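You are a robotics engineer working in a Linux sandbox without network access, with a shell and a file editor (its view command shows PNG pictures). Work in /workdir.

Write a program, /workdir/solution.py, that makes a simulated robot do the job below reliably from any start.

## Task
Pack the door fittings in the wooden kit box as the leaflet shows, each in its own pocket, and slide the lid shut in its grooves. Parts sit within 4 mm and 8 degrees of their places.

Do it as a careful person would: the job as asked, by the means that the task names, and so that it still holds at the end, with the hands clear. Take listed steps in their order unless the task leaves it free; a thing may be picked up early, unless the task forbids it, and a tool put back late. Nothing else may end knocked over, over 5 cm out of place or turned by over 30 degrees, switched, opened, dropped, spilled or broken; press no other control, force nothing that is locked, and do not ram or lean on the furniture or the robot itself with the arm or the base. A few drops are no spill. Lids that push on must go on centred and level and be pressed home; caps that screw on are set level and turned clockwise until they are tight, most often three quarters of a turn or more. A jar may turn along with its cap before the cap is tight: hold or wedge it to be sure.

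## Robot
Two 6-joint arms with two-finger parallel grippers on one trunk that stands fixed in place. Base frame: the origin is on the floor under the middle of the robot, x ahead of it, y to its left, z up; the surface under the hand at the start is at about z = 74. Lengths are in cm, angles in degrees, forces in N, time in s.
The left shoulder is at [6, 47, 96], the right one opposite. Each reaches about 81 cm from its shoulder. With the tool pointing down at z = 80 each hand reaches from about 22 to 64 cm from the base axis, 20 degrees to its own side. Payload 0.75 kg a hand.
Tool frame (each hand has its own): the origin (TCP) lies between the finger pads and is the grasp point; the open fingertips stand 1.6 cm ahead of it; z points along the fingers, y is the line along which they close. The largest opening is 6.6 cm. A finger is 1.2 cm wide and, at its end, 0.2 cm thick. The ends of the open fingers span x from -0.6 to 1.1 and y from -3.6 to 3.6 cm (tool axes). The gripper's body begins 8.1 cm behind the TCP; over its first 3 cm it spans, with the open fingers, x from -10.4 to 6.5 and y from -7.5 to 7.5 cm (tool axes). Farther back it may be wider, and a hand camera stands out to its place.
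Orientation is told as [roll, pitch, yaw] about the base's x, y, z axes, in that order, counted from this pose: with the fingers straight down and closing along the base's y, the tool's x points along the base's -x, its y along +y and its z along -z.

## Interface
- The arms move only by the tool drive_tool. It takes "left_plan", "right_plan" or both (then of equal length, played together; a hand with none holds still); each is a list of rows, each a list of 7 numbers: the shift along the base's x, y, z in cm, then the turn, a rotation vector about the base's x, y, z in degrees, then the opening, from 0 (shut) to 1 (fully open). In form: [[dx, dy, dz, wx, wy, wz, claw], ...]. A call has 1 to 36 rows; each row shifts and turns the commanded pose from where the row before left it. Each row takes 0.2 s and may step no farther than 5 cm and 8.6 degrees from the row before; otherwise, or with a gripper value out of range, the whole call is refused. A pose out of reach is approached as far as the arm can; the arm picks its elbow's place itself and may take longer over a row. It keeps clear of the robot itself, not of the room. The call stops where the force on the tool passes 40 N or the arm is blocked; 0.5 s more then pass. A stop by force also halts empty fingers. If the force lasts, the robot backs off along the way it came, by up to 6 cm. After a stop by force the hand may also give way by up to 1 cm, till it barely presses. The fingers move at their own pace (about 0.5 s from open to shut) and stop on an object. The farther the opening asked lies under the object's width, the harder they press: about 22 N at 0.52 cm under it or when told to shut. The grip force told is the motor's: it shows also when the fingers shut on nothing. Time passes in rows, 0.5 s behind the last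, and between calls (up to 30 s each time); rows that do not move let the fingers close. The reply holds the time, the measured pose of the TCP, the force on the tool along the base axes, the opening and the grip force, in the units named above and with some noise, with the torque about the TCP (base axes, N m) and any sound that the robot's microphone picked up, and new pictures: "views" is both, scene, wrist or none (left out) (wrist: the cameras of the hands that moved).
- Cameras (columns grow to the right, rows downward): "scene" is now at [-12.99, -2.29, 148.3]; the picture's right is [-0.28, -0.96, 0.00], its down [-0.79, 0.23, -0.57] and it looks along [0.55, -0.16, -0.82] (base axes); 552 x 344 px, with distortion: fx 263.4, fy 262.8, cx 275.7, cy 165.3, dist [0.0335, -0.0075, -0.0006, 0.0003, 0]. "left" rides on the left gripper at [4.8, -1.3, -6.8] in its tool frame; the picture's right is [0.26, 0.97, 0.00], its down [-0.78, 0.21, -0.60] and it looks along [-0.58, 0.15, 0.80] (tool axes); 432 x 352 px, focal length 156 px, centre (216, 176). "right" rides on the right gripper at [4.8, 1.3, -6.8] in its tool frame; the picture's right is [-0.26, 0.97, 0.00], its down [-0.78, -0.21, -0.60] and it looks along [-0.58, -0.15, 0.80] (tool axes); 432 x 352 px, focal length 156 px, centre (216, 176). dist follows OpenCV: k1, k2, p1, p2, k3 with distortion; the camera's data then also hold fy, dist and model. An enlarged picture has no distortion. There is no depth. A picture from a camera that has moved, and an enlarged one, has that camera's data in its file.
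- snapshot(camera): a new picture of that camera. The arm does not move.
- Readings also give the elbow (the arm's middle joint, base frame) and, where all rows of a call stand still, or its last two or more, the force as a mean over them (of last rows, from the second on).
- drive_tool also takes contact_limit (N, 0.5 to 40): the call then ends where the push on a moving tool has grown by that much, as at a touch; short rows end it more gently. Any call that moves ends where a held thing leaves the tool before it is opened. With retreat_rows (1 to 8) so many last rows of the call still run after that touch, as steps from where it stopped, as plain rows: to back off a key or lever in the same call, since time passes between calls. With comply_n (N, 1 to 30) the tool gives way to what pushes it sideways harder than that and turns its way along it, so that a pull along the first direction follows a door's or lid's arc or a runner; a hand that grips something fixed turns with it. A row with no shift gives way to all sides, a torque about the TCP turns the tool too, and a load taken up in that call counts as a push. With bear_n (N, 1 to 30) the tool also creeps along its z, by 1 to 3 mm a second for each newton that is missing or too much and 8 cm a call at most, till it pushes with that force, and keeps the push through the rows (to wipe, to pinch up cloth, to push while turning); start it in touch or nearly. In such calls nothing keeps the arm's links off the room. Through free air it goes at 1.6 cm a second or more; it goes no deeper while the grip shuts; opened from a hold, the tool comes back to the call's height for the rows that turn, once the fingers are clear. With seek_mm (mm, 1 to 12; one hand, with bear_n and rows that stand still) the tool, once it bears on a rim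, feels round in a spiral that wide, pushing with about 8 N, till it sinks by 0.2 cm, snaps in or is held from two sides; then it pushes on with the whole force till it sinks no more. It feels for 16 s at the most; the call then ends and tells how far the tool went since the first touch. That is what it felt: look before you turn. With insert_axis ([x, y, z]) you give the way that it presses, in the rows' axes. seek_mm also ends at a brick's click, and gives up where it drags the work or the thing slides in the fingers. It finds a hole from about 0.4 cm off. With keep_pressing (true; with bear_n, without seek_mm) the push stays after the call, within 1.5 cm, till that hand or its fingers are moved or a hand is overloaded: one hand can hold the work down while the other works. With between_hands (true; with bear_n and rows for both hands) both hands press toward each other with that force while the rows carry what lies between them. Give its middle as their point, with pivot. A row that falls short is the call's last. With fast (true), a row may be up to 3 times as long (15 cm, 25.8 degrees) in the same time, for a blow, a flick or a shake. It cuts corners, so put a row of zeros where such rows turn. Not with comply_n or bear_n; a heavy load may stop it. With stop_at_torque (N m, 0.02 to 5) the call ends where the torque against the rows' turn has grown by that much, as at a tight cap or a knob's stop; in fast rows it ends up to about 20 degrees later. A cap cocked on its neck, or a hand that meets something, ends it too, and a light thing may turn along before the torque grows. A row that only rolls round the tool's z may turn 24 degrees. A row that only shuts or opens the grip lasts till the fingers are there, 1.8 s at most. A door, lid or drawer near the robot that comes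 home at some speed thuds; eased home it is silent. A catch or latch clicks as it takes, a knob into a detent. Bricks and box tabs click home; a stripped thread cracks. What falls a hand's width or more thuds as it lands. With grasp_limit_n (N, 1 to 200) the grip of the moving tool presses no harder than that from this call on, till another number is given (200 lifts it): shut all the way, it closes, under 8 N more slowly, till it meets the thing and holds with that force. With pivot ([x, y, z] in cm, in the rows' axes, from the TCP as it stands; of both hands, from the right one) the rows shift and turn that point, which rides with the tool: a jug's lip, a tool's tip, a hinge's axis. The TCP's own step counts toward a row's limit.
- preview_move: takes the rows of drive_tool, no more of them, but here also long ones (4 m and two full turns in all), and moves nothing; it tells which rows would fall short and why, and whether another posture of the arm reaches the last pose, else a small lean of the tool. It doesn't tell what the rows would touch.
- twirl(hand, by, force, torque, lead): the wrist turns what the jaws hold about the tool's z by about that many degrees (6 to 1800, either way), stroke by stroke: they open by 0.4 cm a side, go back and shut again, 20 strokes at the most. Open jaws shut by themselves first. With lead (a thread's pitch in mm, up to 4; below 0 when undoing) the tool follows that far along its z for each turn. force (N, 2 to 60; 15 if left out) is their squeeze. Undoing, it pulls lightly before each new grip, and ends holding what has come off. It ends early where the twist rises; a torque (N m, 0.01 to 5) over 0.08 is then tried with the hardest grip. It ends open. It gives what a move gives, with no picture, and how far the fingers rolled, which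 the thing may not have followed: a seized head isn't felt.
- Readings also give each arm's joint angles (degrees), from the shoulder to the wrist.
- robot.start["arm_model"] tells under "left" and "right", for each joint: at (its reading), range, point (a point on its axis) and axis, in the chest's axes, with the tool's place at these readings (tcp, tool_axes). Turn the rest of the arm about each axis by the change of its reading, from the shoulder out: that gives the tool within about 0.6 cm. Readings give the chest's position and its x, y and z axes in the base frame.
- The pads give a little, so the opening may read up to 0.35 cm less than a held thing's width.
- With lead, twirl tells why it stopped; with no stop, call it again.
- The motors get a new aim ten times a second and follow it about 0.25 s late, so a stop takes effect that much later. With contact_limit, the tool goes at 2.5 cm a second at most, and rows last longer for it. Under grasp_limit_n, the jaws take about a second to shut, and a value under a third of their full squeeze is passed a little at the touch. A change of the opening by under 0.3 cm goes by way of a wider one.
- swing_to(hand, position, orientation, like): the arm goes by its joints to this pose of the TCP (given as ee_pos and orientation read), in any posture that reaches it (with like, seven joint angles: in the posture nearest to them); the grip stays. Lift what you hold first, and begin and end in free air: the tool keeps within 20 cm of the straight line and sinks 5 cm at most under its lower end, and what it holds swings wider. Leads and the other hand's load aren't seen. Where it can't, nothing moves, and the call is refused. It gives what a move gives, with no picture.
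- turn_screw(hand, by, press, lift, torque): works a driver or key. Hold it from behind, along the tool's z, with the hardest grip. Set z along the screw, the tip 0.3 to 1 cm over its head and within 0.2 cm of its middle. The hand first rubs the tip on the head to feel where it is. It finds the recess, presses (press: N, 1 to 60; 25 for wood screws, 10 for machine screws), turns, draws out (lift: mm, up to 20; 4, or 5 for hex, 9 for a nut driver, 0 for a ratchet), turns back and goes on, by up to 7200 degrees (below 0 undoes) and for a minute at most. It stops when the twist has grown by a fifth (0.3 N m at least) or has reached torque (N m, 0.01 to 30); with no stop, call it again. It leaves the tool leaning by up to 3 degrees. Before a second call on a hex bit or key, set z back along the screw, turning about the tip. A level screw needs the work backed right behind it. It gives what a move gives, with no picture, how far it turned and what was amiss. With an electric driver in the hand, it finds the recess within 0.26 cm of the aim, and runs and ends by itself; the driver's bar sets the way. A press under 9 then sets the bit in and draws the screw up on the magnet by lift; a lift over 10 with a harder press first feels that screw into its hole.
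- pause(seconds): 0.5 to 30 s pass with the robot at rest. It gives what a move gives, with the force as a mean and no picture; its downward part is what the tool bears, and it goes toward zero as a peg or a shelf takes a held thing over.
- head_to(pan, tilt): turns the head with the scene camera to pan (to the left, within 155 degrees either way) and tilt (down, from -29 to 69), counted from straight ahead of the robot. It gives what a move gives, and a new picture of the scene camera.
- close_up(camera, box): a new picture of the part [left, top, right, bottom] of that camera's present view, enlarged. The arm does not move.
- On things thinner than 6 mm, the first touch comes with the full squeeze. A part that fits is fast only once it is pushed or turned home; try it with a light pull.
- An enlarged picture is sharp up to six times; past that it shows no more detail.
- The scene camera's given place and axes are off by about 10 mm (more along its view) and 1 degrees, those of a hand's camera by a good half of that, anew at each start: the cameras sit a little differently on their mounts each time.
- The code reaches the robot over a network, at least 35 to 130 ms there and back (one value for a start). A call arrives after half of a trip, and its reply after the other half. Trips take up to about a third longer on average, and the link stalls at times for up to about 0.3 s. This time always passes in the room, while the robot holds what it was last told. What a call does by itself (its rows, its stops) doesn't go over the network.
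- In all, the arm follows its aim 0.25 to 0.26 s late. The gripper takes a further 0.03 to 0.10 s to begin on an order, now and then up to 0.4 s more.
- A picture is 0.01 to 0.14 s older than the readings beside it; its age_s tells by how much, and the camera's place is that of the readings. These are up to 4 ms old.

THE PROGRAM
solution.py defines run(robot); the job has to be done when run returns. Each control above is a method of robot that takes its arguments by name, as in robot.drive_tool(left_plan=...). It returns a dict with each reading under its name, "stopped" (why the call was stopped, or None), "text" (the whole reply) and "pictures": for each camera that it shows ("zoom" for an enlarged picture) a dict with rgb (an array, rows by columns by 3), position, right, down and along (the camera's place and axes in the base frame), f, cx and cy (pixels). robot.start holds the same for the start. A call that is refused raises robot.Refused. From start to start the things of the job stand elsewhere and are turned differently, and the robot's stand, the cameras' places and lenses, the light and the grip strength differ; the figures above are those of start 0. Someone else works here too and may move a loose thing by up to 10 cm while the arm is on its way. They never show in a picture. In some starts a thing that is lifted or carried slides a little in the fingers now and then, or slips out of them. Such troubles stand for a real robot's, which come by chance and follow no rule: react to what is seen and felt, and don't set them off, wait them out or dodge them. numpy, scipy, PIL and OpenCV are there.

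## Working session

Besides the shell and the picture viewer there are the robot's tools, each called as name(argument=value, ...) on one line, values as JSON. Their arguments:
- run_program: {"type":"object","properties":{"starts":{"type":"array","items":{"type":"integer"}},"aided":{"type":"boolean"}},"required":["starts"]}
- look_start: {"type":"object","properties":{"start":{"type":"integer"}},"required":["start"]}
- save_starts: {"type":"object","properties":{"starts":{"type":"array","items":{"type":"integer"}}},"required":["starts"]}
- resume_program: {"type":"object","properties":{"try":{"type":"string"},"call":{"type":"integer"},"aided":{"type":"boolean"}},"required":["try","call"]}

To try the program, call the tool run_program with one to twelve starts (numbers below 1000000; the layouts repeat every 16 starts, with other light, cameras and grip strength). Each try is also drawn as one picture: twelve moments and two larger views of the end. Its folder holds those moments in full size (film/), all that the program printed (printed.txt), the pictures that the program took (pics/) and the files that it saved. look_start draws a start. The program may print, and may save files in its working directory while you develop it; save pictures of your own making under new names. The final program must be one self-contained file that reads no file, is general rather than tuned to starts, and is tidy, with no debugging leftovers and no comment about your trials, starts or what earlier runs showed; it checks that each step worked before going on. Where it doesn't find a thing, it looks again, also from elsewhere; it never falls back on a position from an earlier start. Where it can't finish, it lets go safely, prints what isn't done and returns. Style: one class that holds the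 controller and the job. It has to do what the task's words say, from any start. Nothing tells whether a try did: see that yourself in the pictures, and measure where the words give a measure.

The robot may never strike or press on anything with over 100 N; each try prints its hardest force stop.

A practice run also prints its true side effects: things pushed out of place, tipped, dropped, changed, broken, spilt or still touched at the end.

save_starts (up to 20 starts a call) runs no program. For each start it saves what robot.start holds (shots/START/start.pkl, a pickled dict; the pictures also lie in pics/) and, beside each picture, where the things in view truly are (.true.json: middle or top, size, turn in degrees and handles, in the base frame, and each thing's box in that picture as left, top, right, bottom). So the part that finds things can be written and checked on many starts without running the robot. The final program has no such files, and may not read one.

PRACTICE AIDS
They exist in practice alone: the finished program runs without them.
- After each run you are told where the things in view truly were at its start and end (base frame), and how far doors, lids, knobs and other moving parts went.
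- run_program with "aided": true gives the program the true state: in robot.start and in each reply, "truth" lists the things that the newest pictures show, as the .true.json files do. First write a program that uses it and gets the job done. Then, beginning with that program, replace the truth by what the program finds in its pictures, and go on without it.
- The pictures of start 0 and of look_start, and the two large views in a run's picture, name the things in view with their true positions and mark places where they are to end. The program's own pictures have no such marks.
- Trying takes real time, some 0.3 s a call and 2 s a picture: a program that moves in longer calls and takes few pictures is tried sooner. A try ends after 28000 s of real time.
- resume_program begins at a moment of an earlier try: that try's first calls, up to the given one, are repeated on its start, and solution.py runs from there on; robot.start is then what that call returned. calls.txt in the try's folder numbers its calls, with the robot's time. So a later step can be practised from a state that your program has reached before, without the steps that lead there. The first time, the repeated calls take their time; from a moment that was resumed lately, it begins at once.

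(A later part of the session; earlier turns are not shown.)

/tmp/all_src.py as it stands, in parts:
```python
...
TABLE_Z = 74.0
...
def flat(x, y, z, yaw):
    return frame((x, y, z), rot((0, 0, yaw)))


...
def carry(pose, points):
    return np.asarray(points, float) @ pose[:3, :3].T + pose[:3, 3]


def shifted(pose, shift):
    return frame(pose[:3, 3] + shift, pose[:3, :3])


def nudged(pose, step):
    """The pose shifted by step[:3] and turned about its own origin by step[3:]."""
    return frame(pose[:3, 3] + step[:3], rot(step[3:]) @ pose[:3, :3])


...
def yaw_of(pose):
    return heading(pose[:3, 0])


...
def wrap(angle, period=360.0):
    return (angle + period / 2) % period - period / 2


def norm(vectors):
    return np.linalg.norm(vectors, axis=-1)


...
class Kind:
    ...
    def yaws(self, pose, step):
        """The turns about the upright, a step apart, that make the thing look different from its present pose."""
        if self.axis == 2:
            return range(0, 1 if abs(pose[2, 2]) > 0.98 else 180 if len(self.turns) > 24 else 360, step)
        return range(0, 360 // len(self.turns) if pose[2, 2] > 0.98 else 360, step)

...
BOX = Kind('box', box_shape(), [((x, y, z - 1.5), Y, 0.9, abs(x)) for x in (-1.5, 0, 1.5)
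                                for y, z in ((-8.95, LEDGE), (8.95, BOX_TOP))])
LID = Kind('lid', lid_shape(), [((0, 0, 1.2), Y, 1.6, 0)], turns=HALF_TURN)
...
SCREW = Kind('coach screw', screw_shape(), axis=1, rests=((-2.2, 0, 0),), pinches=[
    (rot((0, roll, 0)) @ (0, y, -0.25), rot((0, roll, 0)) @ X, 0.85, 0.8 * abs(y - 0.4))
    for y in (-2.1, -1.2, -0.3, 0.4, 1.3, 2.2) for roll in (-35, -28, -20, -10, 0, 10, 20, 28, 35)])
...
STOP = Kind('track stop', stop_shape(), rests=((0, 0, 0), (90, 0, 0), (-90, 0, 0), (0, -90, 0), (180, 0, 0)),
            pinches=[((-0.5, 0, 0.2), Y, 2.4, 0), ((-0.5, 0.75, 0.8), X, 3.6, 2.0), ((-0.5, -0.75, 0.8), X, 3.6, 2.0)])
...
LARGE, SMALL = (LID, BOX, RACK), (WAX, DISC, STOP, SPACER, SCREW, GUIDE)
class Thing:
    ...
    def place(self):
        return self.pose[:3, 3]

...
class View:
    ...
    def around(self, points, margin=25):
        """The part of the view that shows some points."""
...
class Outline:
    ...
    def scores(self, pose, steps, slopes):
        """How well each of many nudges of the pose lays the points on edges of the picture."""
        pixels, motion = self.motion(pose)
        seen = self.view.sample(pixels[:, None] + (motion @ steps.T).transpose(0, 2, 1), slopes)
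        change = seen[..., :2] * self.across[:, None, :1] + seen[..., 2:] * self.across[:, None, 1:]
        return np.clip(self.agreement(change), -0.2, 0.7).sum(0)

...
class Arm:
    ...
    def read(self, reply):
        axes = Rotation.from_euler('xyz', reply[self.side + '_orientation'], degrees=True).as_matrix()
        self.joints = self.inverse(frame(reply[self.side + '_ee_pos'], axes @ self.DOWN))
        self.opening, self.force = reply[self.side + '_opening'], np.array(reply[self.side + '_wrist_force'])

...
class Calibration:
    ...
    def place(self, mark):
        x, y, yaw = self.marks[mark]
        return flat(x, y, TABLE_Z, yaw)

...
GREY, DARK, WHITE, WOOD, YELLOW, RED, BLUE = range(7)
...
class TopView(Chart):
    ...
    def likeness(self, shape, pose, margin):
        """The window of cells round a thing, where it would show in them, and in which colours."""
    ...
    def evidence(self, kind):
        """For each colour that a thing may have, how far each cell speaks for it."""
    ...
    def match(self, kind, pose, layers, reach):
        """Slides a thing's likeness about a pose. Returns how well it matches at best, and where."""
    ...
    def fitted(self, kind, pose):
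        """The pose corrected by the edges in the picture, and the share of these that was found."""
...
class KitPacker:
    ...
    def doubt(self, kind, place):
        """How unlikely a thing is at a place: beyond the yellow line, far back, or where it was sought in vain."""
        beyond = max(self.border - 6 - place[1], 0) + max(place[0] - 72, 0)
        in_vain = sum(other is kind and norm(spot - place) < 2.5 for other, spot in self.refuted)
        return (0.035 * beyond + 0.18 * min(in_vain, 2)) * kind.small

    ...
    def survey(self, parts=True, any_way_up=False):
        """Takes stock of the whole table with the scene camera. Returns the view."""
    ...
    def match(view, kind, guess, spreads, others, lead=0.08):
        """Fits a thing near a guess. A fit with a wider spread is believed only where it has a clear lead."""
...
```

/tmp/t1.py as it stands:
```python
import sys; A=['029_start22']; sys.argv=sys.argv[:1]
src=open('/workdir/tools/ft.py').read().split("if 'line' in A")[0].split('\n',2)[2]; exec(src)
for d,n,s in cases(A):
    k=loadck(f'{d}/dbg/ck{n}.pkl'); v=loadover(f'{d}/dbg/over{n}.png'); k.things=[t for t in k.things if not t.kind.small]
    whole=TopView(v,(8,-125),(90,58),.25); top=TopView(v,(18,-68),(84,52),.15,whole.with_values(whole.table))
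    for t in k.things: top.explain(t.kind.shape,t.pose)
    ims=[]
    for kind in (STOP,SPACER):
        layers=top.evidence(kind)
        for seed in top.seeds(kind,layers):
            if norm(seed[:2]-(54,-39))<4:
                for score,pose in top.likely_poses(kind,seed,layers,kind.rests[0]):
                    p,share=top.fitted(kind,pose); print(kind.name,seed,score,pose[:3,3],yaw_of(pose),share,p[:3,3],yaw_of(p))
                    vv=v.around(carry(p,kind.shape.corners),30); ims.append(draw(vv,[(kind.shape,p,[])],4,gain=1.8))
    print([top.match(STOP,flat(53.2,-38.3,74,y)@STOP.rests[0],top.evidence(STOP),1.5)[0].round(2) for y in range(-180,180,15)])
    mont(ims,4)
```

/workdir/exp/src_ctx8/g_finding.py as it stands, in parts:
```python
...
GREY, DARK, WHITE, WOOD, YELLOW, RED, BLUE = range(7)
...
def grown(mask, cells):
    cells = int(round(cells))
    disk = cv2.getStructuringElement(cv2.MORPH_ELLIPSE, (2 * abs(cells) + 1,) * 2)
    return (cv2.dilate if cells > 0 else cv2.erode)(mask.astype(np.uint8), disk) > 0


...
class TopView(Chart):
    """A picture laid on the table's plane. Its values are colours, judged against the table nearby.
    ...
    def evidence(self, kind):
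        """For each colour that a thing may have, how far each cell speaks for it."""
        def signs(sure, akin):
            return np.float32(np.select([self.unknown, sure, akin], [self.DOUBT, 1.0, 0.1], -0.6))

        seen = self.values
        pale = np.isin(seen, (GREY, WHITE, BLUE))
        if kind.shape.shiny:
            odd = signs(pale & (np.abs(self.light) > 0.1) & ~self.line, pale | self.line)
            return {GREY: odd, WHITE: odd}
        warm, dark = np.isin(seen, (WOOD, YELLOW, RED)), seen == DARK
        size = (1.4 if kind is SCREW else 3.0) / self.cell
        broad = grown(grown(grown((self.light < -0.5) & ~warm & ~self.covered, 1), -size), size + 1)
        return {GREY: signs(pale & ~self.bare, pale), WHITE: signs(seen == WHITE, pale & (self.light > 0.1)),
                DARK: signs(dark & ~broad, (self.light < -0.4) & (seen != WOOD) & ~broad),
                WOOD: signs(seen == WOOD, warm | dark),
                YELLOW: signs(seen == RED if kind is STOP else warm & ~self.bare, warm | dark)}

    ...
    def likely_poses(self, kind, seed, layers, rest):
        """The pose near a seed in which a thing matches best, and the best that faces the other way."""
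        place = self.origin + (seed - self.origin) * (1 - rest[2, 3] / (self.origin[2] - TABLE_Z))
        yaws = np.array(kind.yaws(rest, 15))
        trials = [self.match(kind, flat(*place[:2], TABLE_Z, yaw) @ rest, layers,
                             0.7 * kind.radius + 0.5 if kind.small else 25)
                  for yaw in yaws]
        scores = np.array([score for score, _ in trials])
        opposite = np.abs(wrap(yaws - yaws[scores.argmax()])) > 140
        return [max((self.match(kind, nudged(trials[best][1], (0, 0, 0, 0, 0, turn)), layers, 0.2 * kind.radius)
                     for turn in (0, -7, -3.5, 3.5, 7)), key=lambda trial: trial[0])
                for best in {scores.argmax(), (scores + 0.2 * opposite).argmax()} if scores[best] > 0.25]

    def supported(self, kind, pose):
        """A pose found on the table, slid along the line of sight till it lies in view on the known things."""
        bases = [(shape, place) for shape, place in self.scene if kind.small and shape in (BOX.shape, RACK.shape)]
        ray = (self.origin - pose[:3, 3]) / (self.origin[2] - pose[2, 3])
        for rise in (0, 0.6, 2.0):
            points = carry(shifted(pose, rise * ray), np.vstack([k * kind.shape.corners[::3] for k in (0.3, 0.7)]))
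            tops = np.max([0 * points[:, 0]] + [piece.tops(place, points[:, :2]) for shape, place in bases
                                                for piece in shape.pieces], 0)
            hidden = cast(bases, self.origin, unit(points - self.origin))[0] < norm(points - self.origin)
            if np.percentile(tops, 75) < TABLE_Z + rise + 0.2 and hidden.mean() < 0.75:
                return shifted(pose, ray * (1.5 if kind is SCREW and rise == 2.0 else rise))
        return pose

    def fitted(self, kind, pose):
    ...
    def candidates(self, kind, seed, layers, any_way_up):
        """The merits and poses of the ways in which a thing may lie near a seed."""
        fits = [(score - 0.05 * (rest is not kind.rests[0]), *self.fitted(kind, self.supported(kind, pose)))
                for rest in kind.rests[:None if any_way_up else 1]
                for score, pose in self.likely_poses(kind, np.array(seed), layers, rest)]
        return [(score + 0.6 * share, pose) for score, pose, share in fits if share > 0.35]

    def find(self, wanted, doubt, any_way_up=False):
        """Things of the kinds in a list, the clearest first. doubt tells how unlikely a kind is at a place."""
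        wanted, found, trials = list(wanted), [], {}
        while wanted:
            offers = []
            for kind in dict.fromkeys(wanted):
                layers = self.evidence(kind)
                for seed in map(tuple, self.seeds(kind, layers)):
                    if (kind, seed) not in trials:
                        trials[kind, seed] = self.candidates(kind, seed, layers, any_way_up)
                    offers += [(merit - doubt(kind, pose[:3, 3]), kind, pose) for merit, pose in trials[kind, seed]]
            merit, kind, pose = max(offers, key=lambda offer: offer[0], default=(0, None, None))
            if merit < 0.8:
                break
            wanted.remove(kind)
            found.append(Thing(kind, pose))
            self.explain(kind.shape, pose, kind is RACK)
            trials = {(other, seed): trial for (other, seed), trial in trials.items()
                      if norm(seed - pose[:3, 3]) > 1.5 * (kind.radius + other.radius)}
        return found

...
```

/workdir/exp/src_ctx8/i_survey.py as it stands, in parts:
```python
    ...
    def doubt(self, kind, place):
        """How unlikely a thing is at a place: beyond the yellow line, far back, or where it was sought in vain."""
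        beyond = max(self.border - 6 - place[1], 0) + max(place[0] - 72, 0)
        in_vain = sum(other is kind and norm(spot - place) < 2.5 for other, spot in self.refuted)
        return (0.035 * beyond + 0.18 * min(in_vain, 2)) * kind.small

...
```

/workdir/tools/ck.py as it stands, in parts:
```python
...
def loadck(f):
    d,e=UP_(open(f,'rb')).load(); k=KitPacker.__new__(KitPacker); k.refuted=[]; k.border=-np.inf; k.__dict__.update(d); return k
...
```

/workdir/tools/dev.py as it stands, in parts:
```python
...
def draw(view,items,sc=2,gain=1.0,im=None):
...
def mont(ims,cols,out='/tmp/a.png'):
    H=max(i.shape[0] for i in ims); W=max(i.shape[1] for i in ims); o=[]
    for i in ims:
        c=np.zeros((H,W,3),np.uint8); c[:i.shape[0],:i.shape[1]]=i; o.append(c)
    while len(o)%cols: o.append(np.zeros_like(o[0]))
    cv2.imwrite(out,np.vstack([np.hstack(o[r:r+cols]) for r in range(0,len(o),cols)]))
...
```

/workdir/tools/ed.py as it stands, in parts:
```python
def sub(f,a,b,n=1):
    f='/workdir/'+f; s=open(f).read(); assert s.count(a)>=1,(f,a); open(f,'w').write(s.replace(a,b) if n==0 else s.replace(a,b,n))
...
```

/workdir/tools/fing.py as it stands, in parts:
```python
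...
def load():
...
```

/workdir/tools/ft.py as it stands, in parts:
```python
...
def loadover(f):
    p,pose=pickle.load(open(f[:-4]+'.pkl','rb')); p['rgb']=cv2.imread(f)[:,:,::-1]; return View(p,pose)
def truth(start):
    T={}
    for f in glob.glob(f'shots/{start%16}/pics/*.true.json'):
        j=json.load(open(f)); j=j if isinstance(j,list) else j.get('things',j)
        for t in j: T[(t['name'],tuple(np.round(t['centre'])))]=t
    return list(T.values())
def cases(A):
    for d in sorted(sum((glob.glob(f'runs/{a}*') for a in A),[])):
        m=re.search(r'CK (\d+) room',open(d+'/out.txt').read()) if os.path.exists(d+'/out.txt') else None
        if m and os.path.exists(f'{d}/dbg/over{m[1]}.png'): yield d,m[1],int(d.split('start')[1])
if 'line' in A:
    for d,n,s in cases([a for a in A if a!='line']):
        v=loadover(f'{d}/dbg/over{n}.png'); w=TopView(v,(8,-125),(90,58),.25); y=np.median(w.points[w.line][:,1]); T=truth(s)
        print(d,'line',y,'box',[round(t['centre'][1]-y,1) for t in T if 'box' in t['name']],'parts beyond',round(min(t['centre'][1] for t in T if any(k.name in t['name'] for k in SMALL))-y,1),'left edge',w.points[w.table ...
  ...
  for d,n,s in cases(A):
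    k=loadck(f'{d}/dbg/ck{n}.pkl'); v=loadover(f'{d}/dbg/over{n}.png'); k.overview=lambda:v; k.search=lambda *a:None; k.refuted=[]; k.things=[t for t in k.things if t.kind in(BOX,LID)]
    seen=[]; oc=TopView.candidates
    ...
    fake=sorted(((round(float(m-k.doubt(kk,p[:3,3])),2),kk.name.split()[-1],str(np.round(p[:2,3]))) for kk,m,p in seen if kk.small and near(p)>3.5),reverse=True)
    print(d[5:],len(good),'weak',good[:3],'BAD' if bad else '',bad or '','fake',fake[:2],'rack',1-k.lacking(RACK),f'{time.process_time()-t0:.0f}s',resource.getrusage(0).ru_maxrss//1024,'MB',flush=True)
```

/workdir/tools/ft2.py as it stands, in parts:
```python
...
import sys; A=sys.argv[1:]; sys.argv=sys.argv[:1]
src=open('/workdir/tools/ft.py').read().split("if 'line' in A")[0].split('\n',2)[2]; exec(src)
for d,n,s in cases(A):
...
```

View /tmp/a.png

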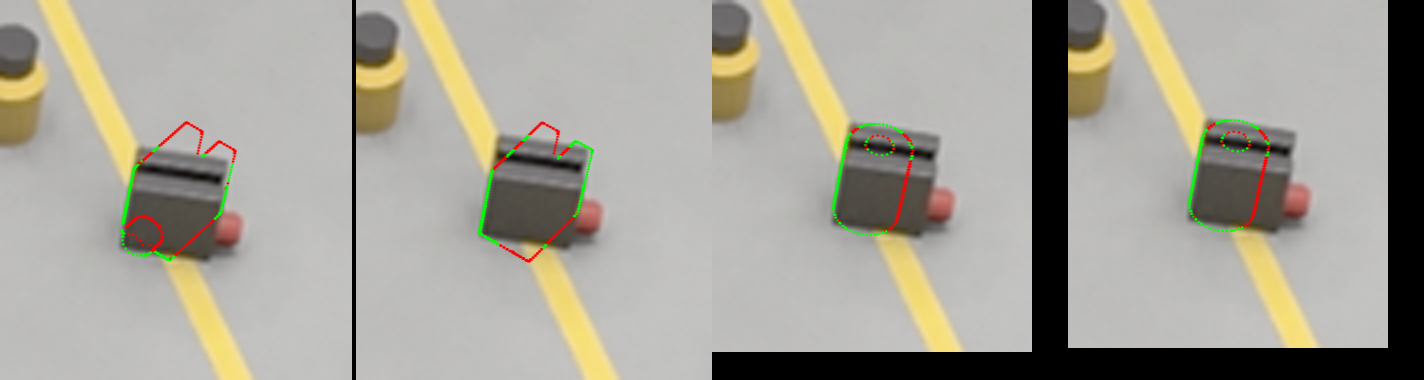

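```bash
cd /workdir && python3 - <<'E'
s=open('/tmp/t1.py').read().split("    ims=[]")[0]+'''
    layers=top.evidence(STOP); ims=[]
    for y in (-120,-110,-45):
        sc,p=top.match(STOP,flat(53.2,-38.3,74,y)@STOP.rests[0],layers,1.5); w,sh,col=top.likeness(STOP.shape,p,.8)
        print(y,sc,p[:3,3],{int(c):(int((sh&(col==c)).sum()),np.bincount(top.values[w][sh&(col==c)],minlength=7),layers[c][w][sh&(col==c)].mean() if c in layers else None) for c in np.unique(col[sh])})
        q,share=top.fitted(STOP,p); print(share,yaw_of(q)); ims.append(draw(v.around(carry(p,STOP.shape.corners),30),[(STOP.shape,q,[])],4,gain=1.8))
        ims.append(cv2.resize(np.dstack([np.uint8(sh*255),np.uint8(layers[DARK][w]*150+100),np.uint8(layers[YELLOW][w]*150+100)])[::-1,::-1].copy(),None,fx=5,fy=5,interpolation=0))
    mont(ims,6)
'''
exec(s)
E
grep -n "LOOKS" -A6 src/b_shapes.py | head -20
```

```text
-120 0.65700006 [ 53.05 -38.6   75.8 ] {1: (1002, array([141, 723,   0, 113,  22,   3,   0]), np.float32(0.6522954)), 4: (87, array([ 3,  6,  0, 15,  0, 63,  0]), np.float32(0.72758627))}
0.9576837416481069 -115.09273707834419
-110 0.635181 [ 53.05 -38.6   75.8 ] {1: (1037, array([141, 730,   0, 119,  30,  17,   0]), np.float32(0.6336548)), 4: (71, array([ 3,  0,  0, 17,  0, 51,  0]), np.float32(0.7169013))}
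0.9550561797752809 -114.8632694103882
-45 0.6475 [ 53.95 -38.45  75.8 ] {1: (896, array([170, 663,   0,  46,  17,   0,   0]), np.float32(0.66361606)), 4: (9, array([0, 9, 0, 0, 0, 0, 0]), np.float32(0.1))}
0.5562310030395137 -53.346808119060015
6:LOOKS = {'table': (1.0, 0.0), 'wood': (1.25, 0.72), 'foam': (0.88, -0.08), 'black': (0.3, 0.0),
7-         'white': (1.75, 0.15), 'yellow': (0.95, 1.3), 'red': (0.5, 0.65), 'metal': (1.5, 0.0),
8-         'walnut': (0.6, 0.35), 'finger': (0.15, 0.02), 'hole': (0.04, 0.0), 'unknown': (np.nan, np.nan)}
9-SIDE_SHADE = 0.45
10-
11-
12-class Solid:
--
19:        self.look = np.array(LOOKS[look])
20-        self.middle = (corners.min(0) + corners.max(0)) / 2
21-        self.radius = norm(corners - self.middle).max()
22-        self.segments = []
23-        for face, near in enumerate(hull.neighbors):
24-            for k, other in enumerate(near):
25-                if other > face and hull.equations[face, :3] @ hull.equations[other, :3] < 0.9995:
--
86:        depth, look = np.where(over, entry, np.inf), np.tile(LOOKS['foam'], (len(rays), 1))
87-        sunk = np.flatnonzero(over)
88-        sunk = sunk[self.floor_at(origin + rays[sunk] * entry[sunk, None]) < self.top - 0.01]
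89-        if len(sunk):
```

View /tmp/a.png

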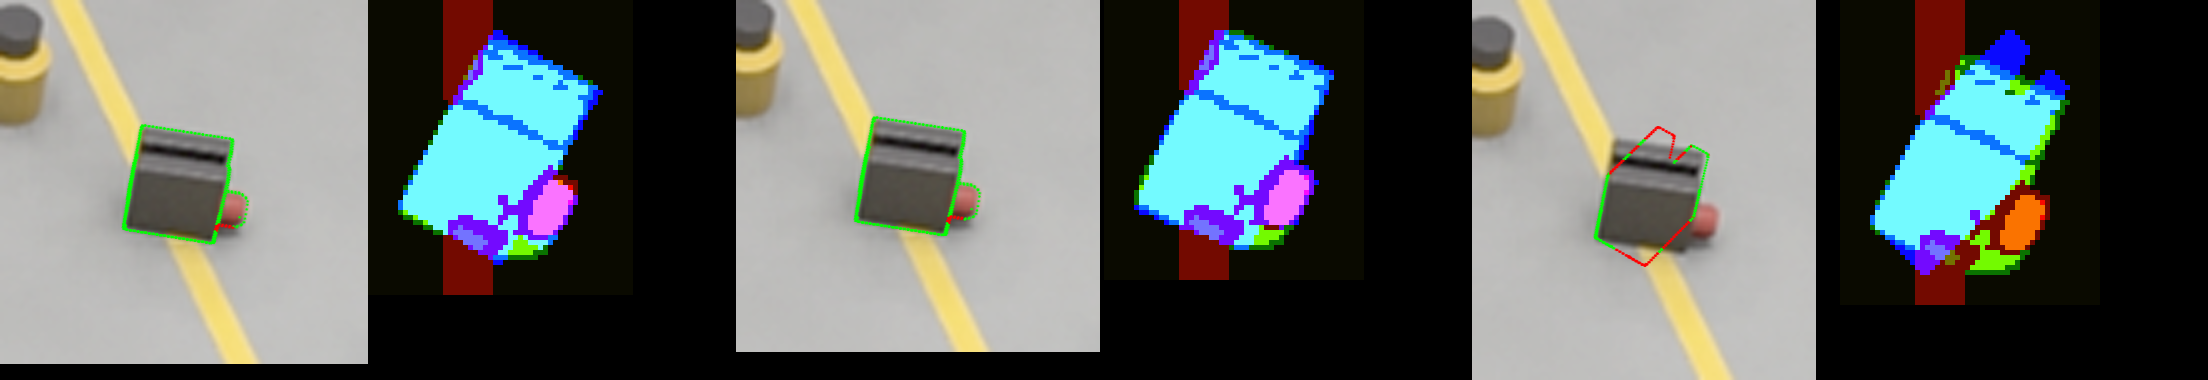

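```bash
cd /workdir && grep -vE "fit .*_(box|fingers)" runs/029_start15/out.txt | sed -n '/^\[4[1-9] /,/^\[6[2-9] /p' | cut -c1-220 | head -24; python3 - <<'E'
import pickle
L=pickle.load(open('runs/029_start15/dbg/log.pkl','rb'))
for n,name,kw,r in L[42:54]:
    print(n,name,len(kw.get('right_plan',[])),r.get('right_ee_pos'),r.get('right_orientation'),r.get('right_wrist_force'),r.get('right_opening'),[(t['centre'],t['yaw'],t['tilt']) for t in r.get('truth',[]) if 'lid' in t['name']])
E
grep -E "sink|grip|TROUBLE|sits" runs/029_start15/out.txt | sed -n '/^\[1[3-9][0-9] /,/^\[22[0-9] /p' | cut -c1-200 | head -40
```

```text
[42 141]   set_down [ 47.12 -30.38  74.91] -15
[42 141]   lid_spot [ 32.5 -42.5] -90 inland 8.0 room 2.0
[43 147]     fit 043_153_lid 0.97 255 [ 0.06  0.11 -0.01 -0.28  0.19 -0.08]
[44 150]   settle miss(tool) [0.03 0.14 0.07] [-0.06  0.02 -0.14]
[45 151]   grip lid at [37.61 -6.05 74.  ] right cost 0.7 tilt 0 final True op 3.3->1.53 held-plan [0.05 0.   0.02 0.   0.04 0.  ]
[47 159]   STOP stopped in row 9 (right hand): the force on the tool passed its limit at 40 N (the readings are from after the stop); the commanded pose is now the measured one
[47 159] TROUBLE stopped in row 9 (right hand): the force on the tool passed its limit at 40 N (the readings are from after the stop); the commanded pose is now the measured one in ['make_room', 'g', 'set_down', 'follow'
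[49 162]   lid_spot [ 32.5 -42.5] -90 inland 8.0 room 2.0
[54 170]   set_down [ 32.5 -42.5  74. ] 90
[61 178]   search box lacking 0
[61 178]   search lid lacking 0
[61 178] stock lid:0.4 box:0.5 spacer:0.4 spacer:0.5 spacer:0.3 spacer:0.5 stop:0.3 screw:0.6 screw:0.6 pot:0.6 screw:0.6 disc:0.4 disc:0.4 guide:0.3 screw:0.4 stop:0.6 lacking []
[61 178]   recover 
[61 178] stock lid:0.4 box:0.5 spacer:0.4 spacer:0.5 spacer:0.3 spacer:0.5 stop:0.3 screw:0.6 screw:0.6 pot:0.6 screw:0.6 disc:0.4 disc:0.4 guide:0.3 screw:0.4 stop:0.6 lacking []
[61 178] CK 61 room
[64 196]   settle miss(tool) [ 0.05 -0.03  0.11] [-0.23 -0.06 -0.25]
43 drive_tool 17 [37.86, -7.08, 80.61] [-0.8, -0.1, -90.0] [0.1, 1.0, 3.9] 6.61 [([37.7, -6.3, 75.2], -90.0, 0)]
44 drive_tool 11 [37.66, -6.93, 76.57] [-1.1, -0.4, -89.8] [-0.3, -1.0, 4.1] 3.29 [([37.7, -6.3, 75.2], -90.0, 0)]
45 drive_tool 2 [37.67, -6.95, 76.52] [-1.1, -0.5, -89.7] [-4.6, -5.4, -1.5] 1.53 [([37.6, -6.3, 75.2], -90.0, 0)]
46 drive_tool 20 [32.25, -43.05, 86.9] [-1.0, 0.4, -90.4] [12.4, 2.9, -3.7] 1.55 [([32.3, -42.7, 84.9], -91.0, 0)]
47 drive_tool 9 [32.17, -43.18, 76.82] [-0.8, 0.6, -90.2] [-1.1, 1.7, 3.6] 1.55 [([32.1, -42.8, 75.2], -91.0, 0)]
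48 drive_tool 0 [32.17, -43.17, 76.83] [-0.8, 0.6, -90.2] [-2.3, 1.2, 1.5] 1.53 [([32.1, -42.8, 75.2], -91.0, 0)]
49 drive_tool 8 [32.05, -43.2, 86.82] [-1.2, 0.3, -90.3] [0.1, -0.7, -11.9] 1.53 [([32.0, -42.9, 85.2], -91.0, 1)]
50 drive_tool 1 [32.19, -43.01, 86.96] [-1.0, 0.3, -89.9] [0.1, -1.6, -10.4] 1.53 [([32.2, -42.7, 85.3], -91.0, 0)]
51 drive_tool 9 [32.11, -43.2, 76.82] [-0.7, 0.4, -90.3] [-2.7, 0.2, 25.8] 1.55 [([32.1, -42.8, 75.2], -91.0, 0)]
52 drive_tool 3 [32.14, -43.2, 76.7] [-0.7, 0.3, -90.3] [-16.6, -2.6, 27.5] 1.55 [([32.1, -42.8, 75.2], -91.0, 0)]
53 drive_tool 2 [31.99, -43.22, 76.56] [-1.2, 0.4, -90.2] [5.7, 0.8, -10.2] 2.34 [([32.1, -42.8, 75.2], -91.0, 0)]
54 drive_tool 6 [31.97, -43.24, 84.13] [-1.0, 0.7, -90.1] [0.1, 0.0, -10.4] 2.34 [([32.1, -42.8, 75.2], -91.0, 0)]
[131 322]   sits True [-0.06 -0.1  -0.04] 0
[136 333]   grip coach screw at [62.62 14.59 74.59] left cost 5.1 tilt 20 final True op 1.9->0.77 held-plan [-0.14  0.    0.12 -0.   -0.19 -0.  ]
[143 347]   sink screw False 3 hover [-0.13 -0.04] end [ 0.85 -0.72  0.58 -1.2  -0.74  0.18] rim 0.71 lift 0.0 [0.09, -0.07] Fz -6.0 tilt 7
[148 356]   sink screw False 3 hover [0.43 0.03] end [ 0.18  0.03  0.75  0.11 -0.02 -0.31] rim 0.71 lift 0.0 [-0.33, -0.35] Fz -6.1 tilt 6
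[153 365]   sink screw False 3 hover [0.2  0.02] end [ 0.06  0.14  0.7  -0.11  0.46 -0.11] rim 0.71 lift 0.0 [-0.2, -0.22] Fz -7.4 tilt 6
[158 374]   sink screw False 3 hover [ 0.11 -0.13] end [-0.17  0.07  1.02 -0.28  0.34 -0.17] rim 0.71 lift 0.0 [-0.27, -0.37] Fz -7.2 tilt 6
[163 383]   sink screw False 3 hover [ 0.11 -0.21] end [ 0.12  0.31  1.16  0.4  -0.16 -0.26] rim 0.71 lift 0.0 [-0.4, -0.43] Fz -7.2 tilt 6
[168 392]   sink screw False 3 hover [0.07 0.09] end [ 0.04  0.34  1.29 -0.33 -0.15 -0.21] rim 0.71 lift 0.0 [-0.5, -0.53] Fz -6.9 tilt 6
[168 392] TROUBLE the coach screw does not find its pocket in ['persist', 'pack', 'pack', 'insert']
[188 432]   grip coach screw at [44.3  28.33 74.59] left cost 0.4 tilt 1 final True op 2.5->0.79 held-plan [ 0.    0.   -0.02  0.    0.1   0.  ]
[195 445]   sink screw True 3 hover [-0.07  0.1 ] end [ 0.21 -0.18 -0.04 -0.13 -0.27 -0.09] rim 0.71 lift 0.0 [0.53, 0.01] Fz -3.4 tilt 1
[197 446]   sits True [ 0.06  0.1  -0.03] 0
[201 451]   sits True [ 0.07  0.08 -0.01] 0
[204 461] TROUBLE the fingers do not get round the coach screw in ['pack', 'take', 'g', 'grip']
[218 490]   grip coach screw at [69.54 19.71 74.59] left cost 19.2 tilt 29 final False op 1.9->0.79 held-plan [ 0.05  0.    0.17 -0.   -0.27  0.  ]
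[228 511]   grip coach screw at [44.96 28.24 74.59] left cost 0.5 tilt 2 final True op 2.5->0.79 held-plan [-0.15  0.   -0.1   0.   -0.36  0.  ]
```

```bash
cd /workdir && cat tools/ed.py && python3 - <<'E'
exec(open('/workdir/tools/ed.py').read())
f='src/g_finding.py'; s=open(f).read()
def rep(a,b):
    global s
    assert s.count(a)==1,(s.count(a),a); s=s.replace(a,b)
rep("""        warm, dark = np.isin(seen, (WOOD, YELLOW, RED)), seen == DARK
        size = (1.4 if kind is SCREW else 3.0) / self.cell
        broad = grown(grown(grown((self.light < -0.5) & ~warm & ~self.covered, 1), -size), size + 1)
""","""        warm, dark = np.isin(seen, (WOOD, YELLOW, RED)), seen == DARK
        size = (1.4 if kind is SCREW else 3.0) / self.cell
        broad = grown(grown(grown((self.light < -0.5) & ~warm & ~self.covered & self.table, 1), -size), size + 1)
""")
rep("""DARK: signs(dark & ~broad, (self.light < -0.4) & (seen != WOOD) & ~broad),""",
    """DARK: signs(dark & ~broad, (self.light < np.where(seen == WOOD, -0.8, -0.4)) & ~broad),""")
rep('''        """The pose near a seed in which a thing matches best, and the best that faces the other way."""''',
    '''        """The few poses near a seed in which a thing matches better than when it is turned a little."""''')
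rep("""        opposite = np.abs(wrap(yaws - yaws[scores.argmax()])) > 140
        return [max((self.match(kind, nudged(trials[best][1], (0, 0, 0, 0, 0, turn)), layers, 0.2 * kind.radius)
                     for turn in (0, -7, -3.5, 3.5, 7)), key=lambda trial: trial[0])
                for best in {scores.argmax(), (scores + 0.2 * opposite).argmax()} if scores[best] > 0.25]
""","""        peaks = np.flatnonzero((scores == ndimage.maximum_filter(scores, 3, mode='wrap'))
                               & (scores > max(scores.max() - 0.2, 0.25)))
        return [max((self.match(kind, nudged(trials[peak][1], (0, 0, 0, 0, 0, turn)), layers, 0.2 * kind.radius)
                     for turn in (0, -7, -3.5, 3.5, 7)), key=lambda trial: trial[0])
                for peak in peaks[np.argsort(-scores[peaks])][:4]]
""")
rep("""        yaws = np.array(kind.yaws(rest, 15))
        trials = [self.match(kind, flat(*place[:2], TABLE_Z, yaw) @ rest, layers,
                             0.7 * kind.radius + 0.5 if kind.small else 25)
                  for yaw in yaws]
""","""        reach = 0.7 * kind.radius + 0.5 if kind.small else 25
        trials = [self.match(kind, flat(*place[:2], TABLE_Z, yaw) @ rest, layers, reach)
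                  for yaw in kind.yaws(rest, 15)]
""")
rep('''slid along the line of sight till it lies in view on the known things."""''','''slid along the line of sight till it lies in view on the known things."""''')
rep("""                return shifted(pose, ray * (1.5 if kind is SCREW and rise == 2.0 else rise))
        return pose
""","""                return shifted(pose, ray * (1.5 if kind is SCREW and rise == 2.0 else rise))
        return None
""")
rep("""        fits = [(score - 0.05 * (rest is not kind.rests[0]), *self.fitted(kind, self.supported(kind, pose)))
                for rest in kind.rests[:None if any_way_up else 1]
                for score, pose in self.likely_poses(kind, np.array(seed), layers, rest)]
        return [(score + 0.6 * share, pose) for score, pose, share in fits if share > 0.35]
""","""        poses = [(score - 0.05 * (rest is not kind.rests[0]), self.supported(kind, pose))
                 for rest in kind.rests[:None if any_way_up else 1]
                 for score, pose in self.likely_poses(kind, np.array(seed), layers, rest)]
        fits = [(score, *self.fitted(kind, pose)) for score, pose in poses if pose is not None]
        return [(score + 0.6 * share, pose) for score, pose, share in fits if share > 0.35]
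""")
open(f,'w').write(s)
E
cat > tools/ft3.py <<'E'
# ft3.py out.pkl runs... : dump all small-part candidates (score, share, truth label) of first stock-takings
import sys; A=sys.argv[1:]; sys.argv=sys.argv[:1]
src=open('/workdir/tools/ft.py').read().split("if 'line' in A")[0].split('\n',2)[2]; exec(src)
out=[]
for d,n,s in cases(A[1:]):
    k=loadck(f'{d}/dbg/ck{n}.pkl'); v=loadover(f'{d}/dbg/over{n}.png'); k.overview=lambda:v; k.search=lambda *a:None; k.refuted=[]; k.things=[t for t in k.things if t.kind in(BOX,LID)]
    seen=[]; oc=TopView.candidates; of=TopView.fitted; sh={}
    def cand(s_,kind,*a):
        r=oc(s_,kind,*a); seen.extend((kind,m,p) for m,p in r); return r
    def fitted(s_,*a):
        p,share=of(s_,*a); sh[id(p)]=(share,p); return p,share
    TopView.candidates=cand; TopView.fitted=fitted; t0=time.process_time(); k.survey(); TopView.candidates=oc; TopView.fitted=of
    T=[t for t in truth(s) if any(x.name in t['name'] for x in SMALL)]
    for kk,m,p in seen:
        if kk.small:
            t=min(T,key=lambda t:norm(p[:2,3]-t['centre'][:2])); e=norm(p[:2,3]-t['centre'][:2])
            out.append((d[5:],kk.name.split()[-1],float(m),float(sh[id(p)][0]),float(k.doubt(kk,p[:3,3])),p[:3,3],T.index(t),t['name'].split()[-1],float(e),any(th.pose is p for th in k.things)))
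    ch=[o for o in out if o[0]==d[5:] and o[-1]]
    print(d[5:],sum(o[1]==o[7] and o[8]<1.6 for o in ch),[(o[1],o[5],round(o[2],2)) for o in ch if not(o[1]==o[7] and o[8]<1.6)],f'{time.process_time()-t0:.0f}s',flush=True)
pickle.dump(out,open(A[0],'wb'))
E
(OMP_NUM_THREADS=1 python3 tools/ft3.py /tmp/c1.pkl 029 026 > /tmp/c1.txt 2>&1 & OMP_NUM_THREADS=1 python3 tools/ft3.py /tmp/c2.pkl 028 > /tmp/c2.txt 2>&1; wait); cat /tmp/c1.txt /tmp/c2.txt | cut -c1-200
```

```text
def sub(f,a,b,n=1):
    f='/workdir/'+f; s=open(f).read(); assert s.count(a)>=1,(f,a); open(f,'w').write(s.replace(a,b) if n==0 else s.replace(a,b,n))
def between(f,a,b,new):
    f='/workdir/'+f; s=open(f).read(); i=s.index(a); j=s.index(b,i) if b else len(s); open(f,'w').write(s[:i]+new+s[j:])
026_start2 14 [] 18s
026_start4 14 [] 22s
026_start5 14 [] 23s
026_start7 14 [] 28s
026_start8 14 [] 23s
026_start9 14 [] 30s
029_start0 14 [] 23s
029_start12 14 [] 21s
029_start13 14 [] 24s
029_start15 14 [] 19s
029_start21 14 [] 20s
029_start22 14 [] 22s
029_start24 14 [] 22s
029_start25 14 [] 26s
028_start0 14 [] 25s
028_start1 14 [] 24s
028_start10 14 [] 30s
028_start11 14 [] 30s
028_start12 14 [] 23s
028_start13 14 [] 25s
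028_start14 14 [] 17s
028_start15 14 [] 20s
028_start18 14 [] 20s
028_start19 14 [] 30s
028_start24 14 [] 19s
028_start6 14 [] 21s
```

```bash
cd /workdir && cat > tools/ft4.py <<'E'
import pickle,sys,numpy as np,collections
np.set_printoptions(precision=1,suppress=True)
C=sum((pickle.load(open(f,'rb')) for f in sys.argv[1:]),[])
for w in (0.6,1.0):
    M=lambda o:o[2]+(w-.6)*o[3]-o[4]-(w-.6)
    true=collections.defaultdict(list); wrong=collections.defaultdict(list); fake=[]
    for o in C:
        if o[1]==o[7] and o[8]<1.6: true[o[0],o[6]].append(o)
        elif o[8]<3.5: wrong[o[0],o[6]].append(o)
        else: fake.append(o)
    T=sorted((max(v,key=M) for v in true.values()),key=M)
    print('w',w,'weak true',[(o[0][4:],o[1],round(M(o),2),round(o[3],2)) for o in T[:10]])
    print(' margins',sorted((round(M(max(true[k],key=M))-M(max(v,key=M)),2),k[0][4:],true[k][0][1],max(v,key=M)[1]) for k,v in wrong.items() if k in true)[:6])
    F={(o[0],o[1],tuple(np.round(o[5][:2]/3))):o for o in sorted(fake,key=M)}
    print(' fakes',[(o[0][4:],o[1],round(M(o),2),round(o[3],2),str(o[5][:2])) for o in sorted(F.values(),key=M)[::-1][:12]])
E
python3 tools/ft4.py /tmp/c1.pkl /tmp/c2.pkl
```

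```text
w 0.6 weak true [('start24', 'stop', 1.06, 0.99), ('start0', 'guide', 1.06, 0.68), ('start0', 'guide', 1.07, 0.69), ('start24', 'stop', 1.07, 0.99), ('start0', 'screw', 1.09, 0.76), ('start19', 'guide', 1.1, 0.7), ('start0', 'screw', 1.11, 0.77), ('start1', 'guide', 1.11, 0.58), ('start9', 'pot', 1.11, 0.94), ('start6', 'screw', 1.13, 0.94)]
 margins [(0.2, 'start22', 'stop', 'spacer'), (0.22, 'start2', 'stop', 'stop'), (0.23, 'start25', 'stop', 'spacer'), (0.23, 'start8', 'spacer', 'stop'), (0.24, 'start10', 'spacer', 'stop'), (0.24, 'start19', 'stop', 'stop')]
 fakes [('start21', 'guide', 0.95, 0.55, '[75.1 13.1]'), ('start24', 'guide', 0.92, 0.46, '[ 74.8 -23.7]'), ('start8', 'disc', 0.92, 0.36, '[ 74.9 -23.2]'), ('start24', 'guide', 0.92, 0.47, '[ 74.8 -23.6]'), ('start8', 'guide', 0.92, 0.51, '[ 75.5 -23.8]'), ('start14', 'guide', 0.9, 0.37, '[60.8  5.1]'), ('start24', 'guide', 0.9, 0.4, '[62.1  9.8]'), ('start8', 'guide', 0.88, 0.41, '[62.   9.9]'), ('start11', 'stop', 0.88, 0.46, '[ 45.8 -40.3]'), ('start14', 'stop', 0.87, 0.44, '[ 44.5 -50.9]'), ('start18', 'guide', 0.87, 0.37, '[58.2  5.2]'), ('start24', 'guide', 0.86, 0.38, '[61.6  9.9]')]
w 1.0 weak true [('start0', 'guide', 0.93, 0.68), ('start1', 'guide', 0.94, 0.58), ('start0', 'guide', 0.94, 0.69), ('start2', 'guide', 0.98, 0.58), ('start19', 'guide', 0.99, 0.7), ('start0', 'screw', 0.99, 0.76), ('start4', 'guide', 0.99, 0.58), ('start0', 'screw', 1.01, 0.77), ('start9', 'guide', 1.02, 0.62), ('start24', 'guide', 1.05, 0.62)]
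 margins [(0.3, 'start2', 'stop', 'stop'), (0.3, 'start8', 'spacer', 'stop'), (0.33, 'start14', 'stop', 'stop'), (0.33, 'start19', 'stop', 'stop'), (0.34, 'start10', 'spacer', 'stop'), (0.34, 'start22', 'stop', 'spacer')]
 fakes [('start21', 'guide', 0.77, 0.55, '[75.1 13.1]'), ('start8', 'guide', 0.72, 0.51, '[ 75.5 -23.8]'), ('start24', 'guide', 0.71, 0.46, '[ 74.8 -23.7]'), ('start24', 'guide', 0.71, 0.47, '[ 74.8 -23.6]'), ('start11', 'stop', 0.66, 0.46, '[ 45.8 -40.3]'), ('start8', 'disc', 0.66, 0.36, '[ 74.9 -23.2]'), ('start24', 'guide', 0.66, 0.4, '[62.1  9.8]'), ('start14', 'guide', 0.65, 0.37, '[60.8  5.1]'), ('start14', 'stop', 0.65, 0.44, '[ 44.5 -50.9]'), ('start8', 'guide', 0.65, 0.41, '[62.   9.9]'), ('start4', 'stop', 0.64, 0.45, '[ 45.5 -50.2]'), ('start24', 'guide', 0.61, 0.38, '[61.6  9.9]')]
```

```bash
cd /workdir && python3 - <<'E'
exec(open('/workdir/tools/ed.py').read())
sub('src/g_finding.py',"return [(score + 0.6 * share, pose) for score, pose, share in fits if share > 0.35]","return [(score + share, pose) for score, pose, share in fits if share > 0.4]")
sub('src/g_finding.py',"if merit < 0.8:","if merit < (1.2 if wanted[0].small else 1.0):")
sub('src/i_survey.py',"0.18 * min(in_vain, 2)","0.17 * in_vain")
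E
cat > /tmp/t2.py <<'E'
import sys; A=sys.argv[1:]; sys.argv=sys.argv[:1]
src=open('/workdir/tools/ft.py').read().split("if 'line' in A")[0].split('\n',2)[2]; exec(src)
for d,n,s in cases(A):
    k=loadck(f'{d}/dbg/ck{n}.pkl'); v=loadover(f'{d}/dbg/over{n}.png'); k.overview=lambda:v; k.search=lambda *a:None; old={t.kind:t for t in k.things}; k.things=[]
    seen=[]; oc=TopView.candidates
    def cand(s_,kind,*a):
        r=oc(s_,kind,*a); seen.extend((kind,m,p) for m,p in r); return r
    TopView.candidates=cand; k.survey(parts=False); TopView.candidates=oc
    print(d[5:],[(kk.name.split()[-1],[round(float(max([m for k2,m,p in seen if k2 is kk and (norm(p[:3,3]-old[kk].place)<2 and abs(wrap(yaw_of(p)-yaw_of(old[kk].pose),180 if kk is LID else 360))<10)==f],default=0)),2) for f in (True,False)]) for kk in LARGE if kk in old],flush=True)
E
(OMP_NUM_THREADS=1 python3 /tmp/t2.py 029 > /tmp/c1.txt 2>&1 & OMP_NUM_THREADS=1 python3 /tmp/t2.py 028 > /tmp/c2.txt 2>&1; wait); cat /tmp/c1.txt /tmp/c2.txt | cut -c1-200
```

```text
029_start0 [('lid', [1.94, 0.0]), ('box', [1.84, 0.0]), ('rest', [1.78, 1.39])]
029_start12 [('lid', [1.95, 1.3]), ('box', [1.84, 0.0]), ('rest', [1.92, 1.48])]
029_start13 [('lid', [1.96, 0.0]), ('box', [1.79, 0.0]), ('rest', [1.8, 1.44])]
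029_start15 [('lid', [1.95, 0.0]), ('box', [1.86, 0.0]), ('rest', [1.81, 1.44])]
029_start21 [('lid', [1.97, 0.0]), ('box', [1.75, 0.0]), ('rest', [1.88, 1.55])]
029_start22 [('lid', [1.95, 0.0]), ('box', [1.85, 0.0]), ('rest', [1.91, 1.54])]
029_start24 [('lid', [1.97, 0.0]), ('box', [1.73, 0.0]), ('rest', [1.83, 1.41])]
029_start25 [('lid', [1.95, 0.0]), ('box', [1.87, 0.0]), ('rest', [1.86, 1.57])]
028_start0 [('lid', [1.95, 0.0]), ('box', [1.85, 0.0]), ('rest', [1.79, 1.37])]
028_start1 [('lid', [1.96, 0.0]), ('box', [1.81, 0.0]), ('rest', [1.86, 1.43])]
028_start10 [('lid', [1.97, 1.23]), ('box', [1.78, 0.0]), ('rest', [1.83, 1.45])]
028_start11 [('lid', [1.96, 0.0]), ('box', [1.73, 1.01]), ('rest', [1.87, 1.49])]
028_start12 [('lid', [1.94, 0.0]), ('box', [1.83, 0.0]), ('rest', [1.91, 1.48])]
028_start13 [('lid', [1.96, 0.0]), ('box', [1.78, 0.0]), ('rest', [0.0, 1.79])]
028_start14 [('lid', [1.96, 0.0]), ('box', [1.82, 1.07]), ('rest', [1.85, 1.46])]
028_start15 [('lid', [1.95, 0.0]), ('box', [1.87, 0.0]), ('rest', [1.81, 1.44])]
028_start18 [('lid', [1.94, 0.0]), ('box', [1.83, 0.0]), ('rest', [1.85, 1.44])]
028_start19 [('lid', [1.95, 0.0]), ('box', [1.73, 0.0]), ('rest', [1.63, 1.29])]
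028_start24 [('lid', [1.96, 0.0]), ('box', [1.74, 0.0]), ('rest', [1.85, 1.44])]
028_start6 [('lid', [1.95, 0.0]), ('box', [1.85, 0.0]), ('rest', [1.85, 1.42])]
```

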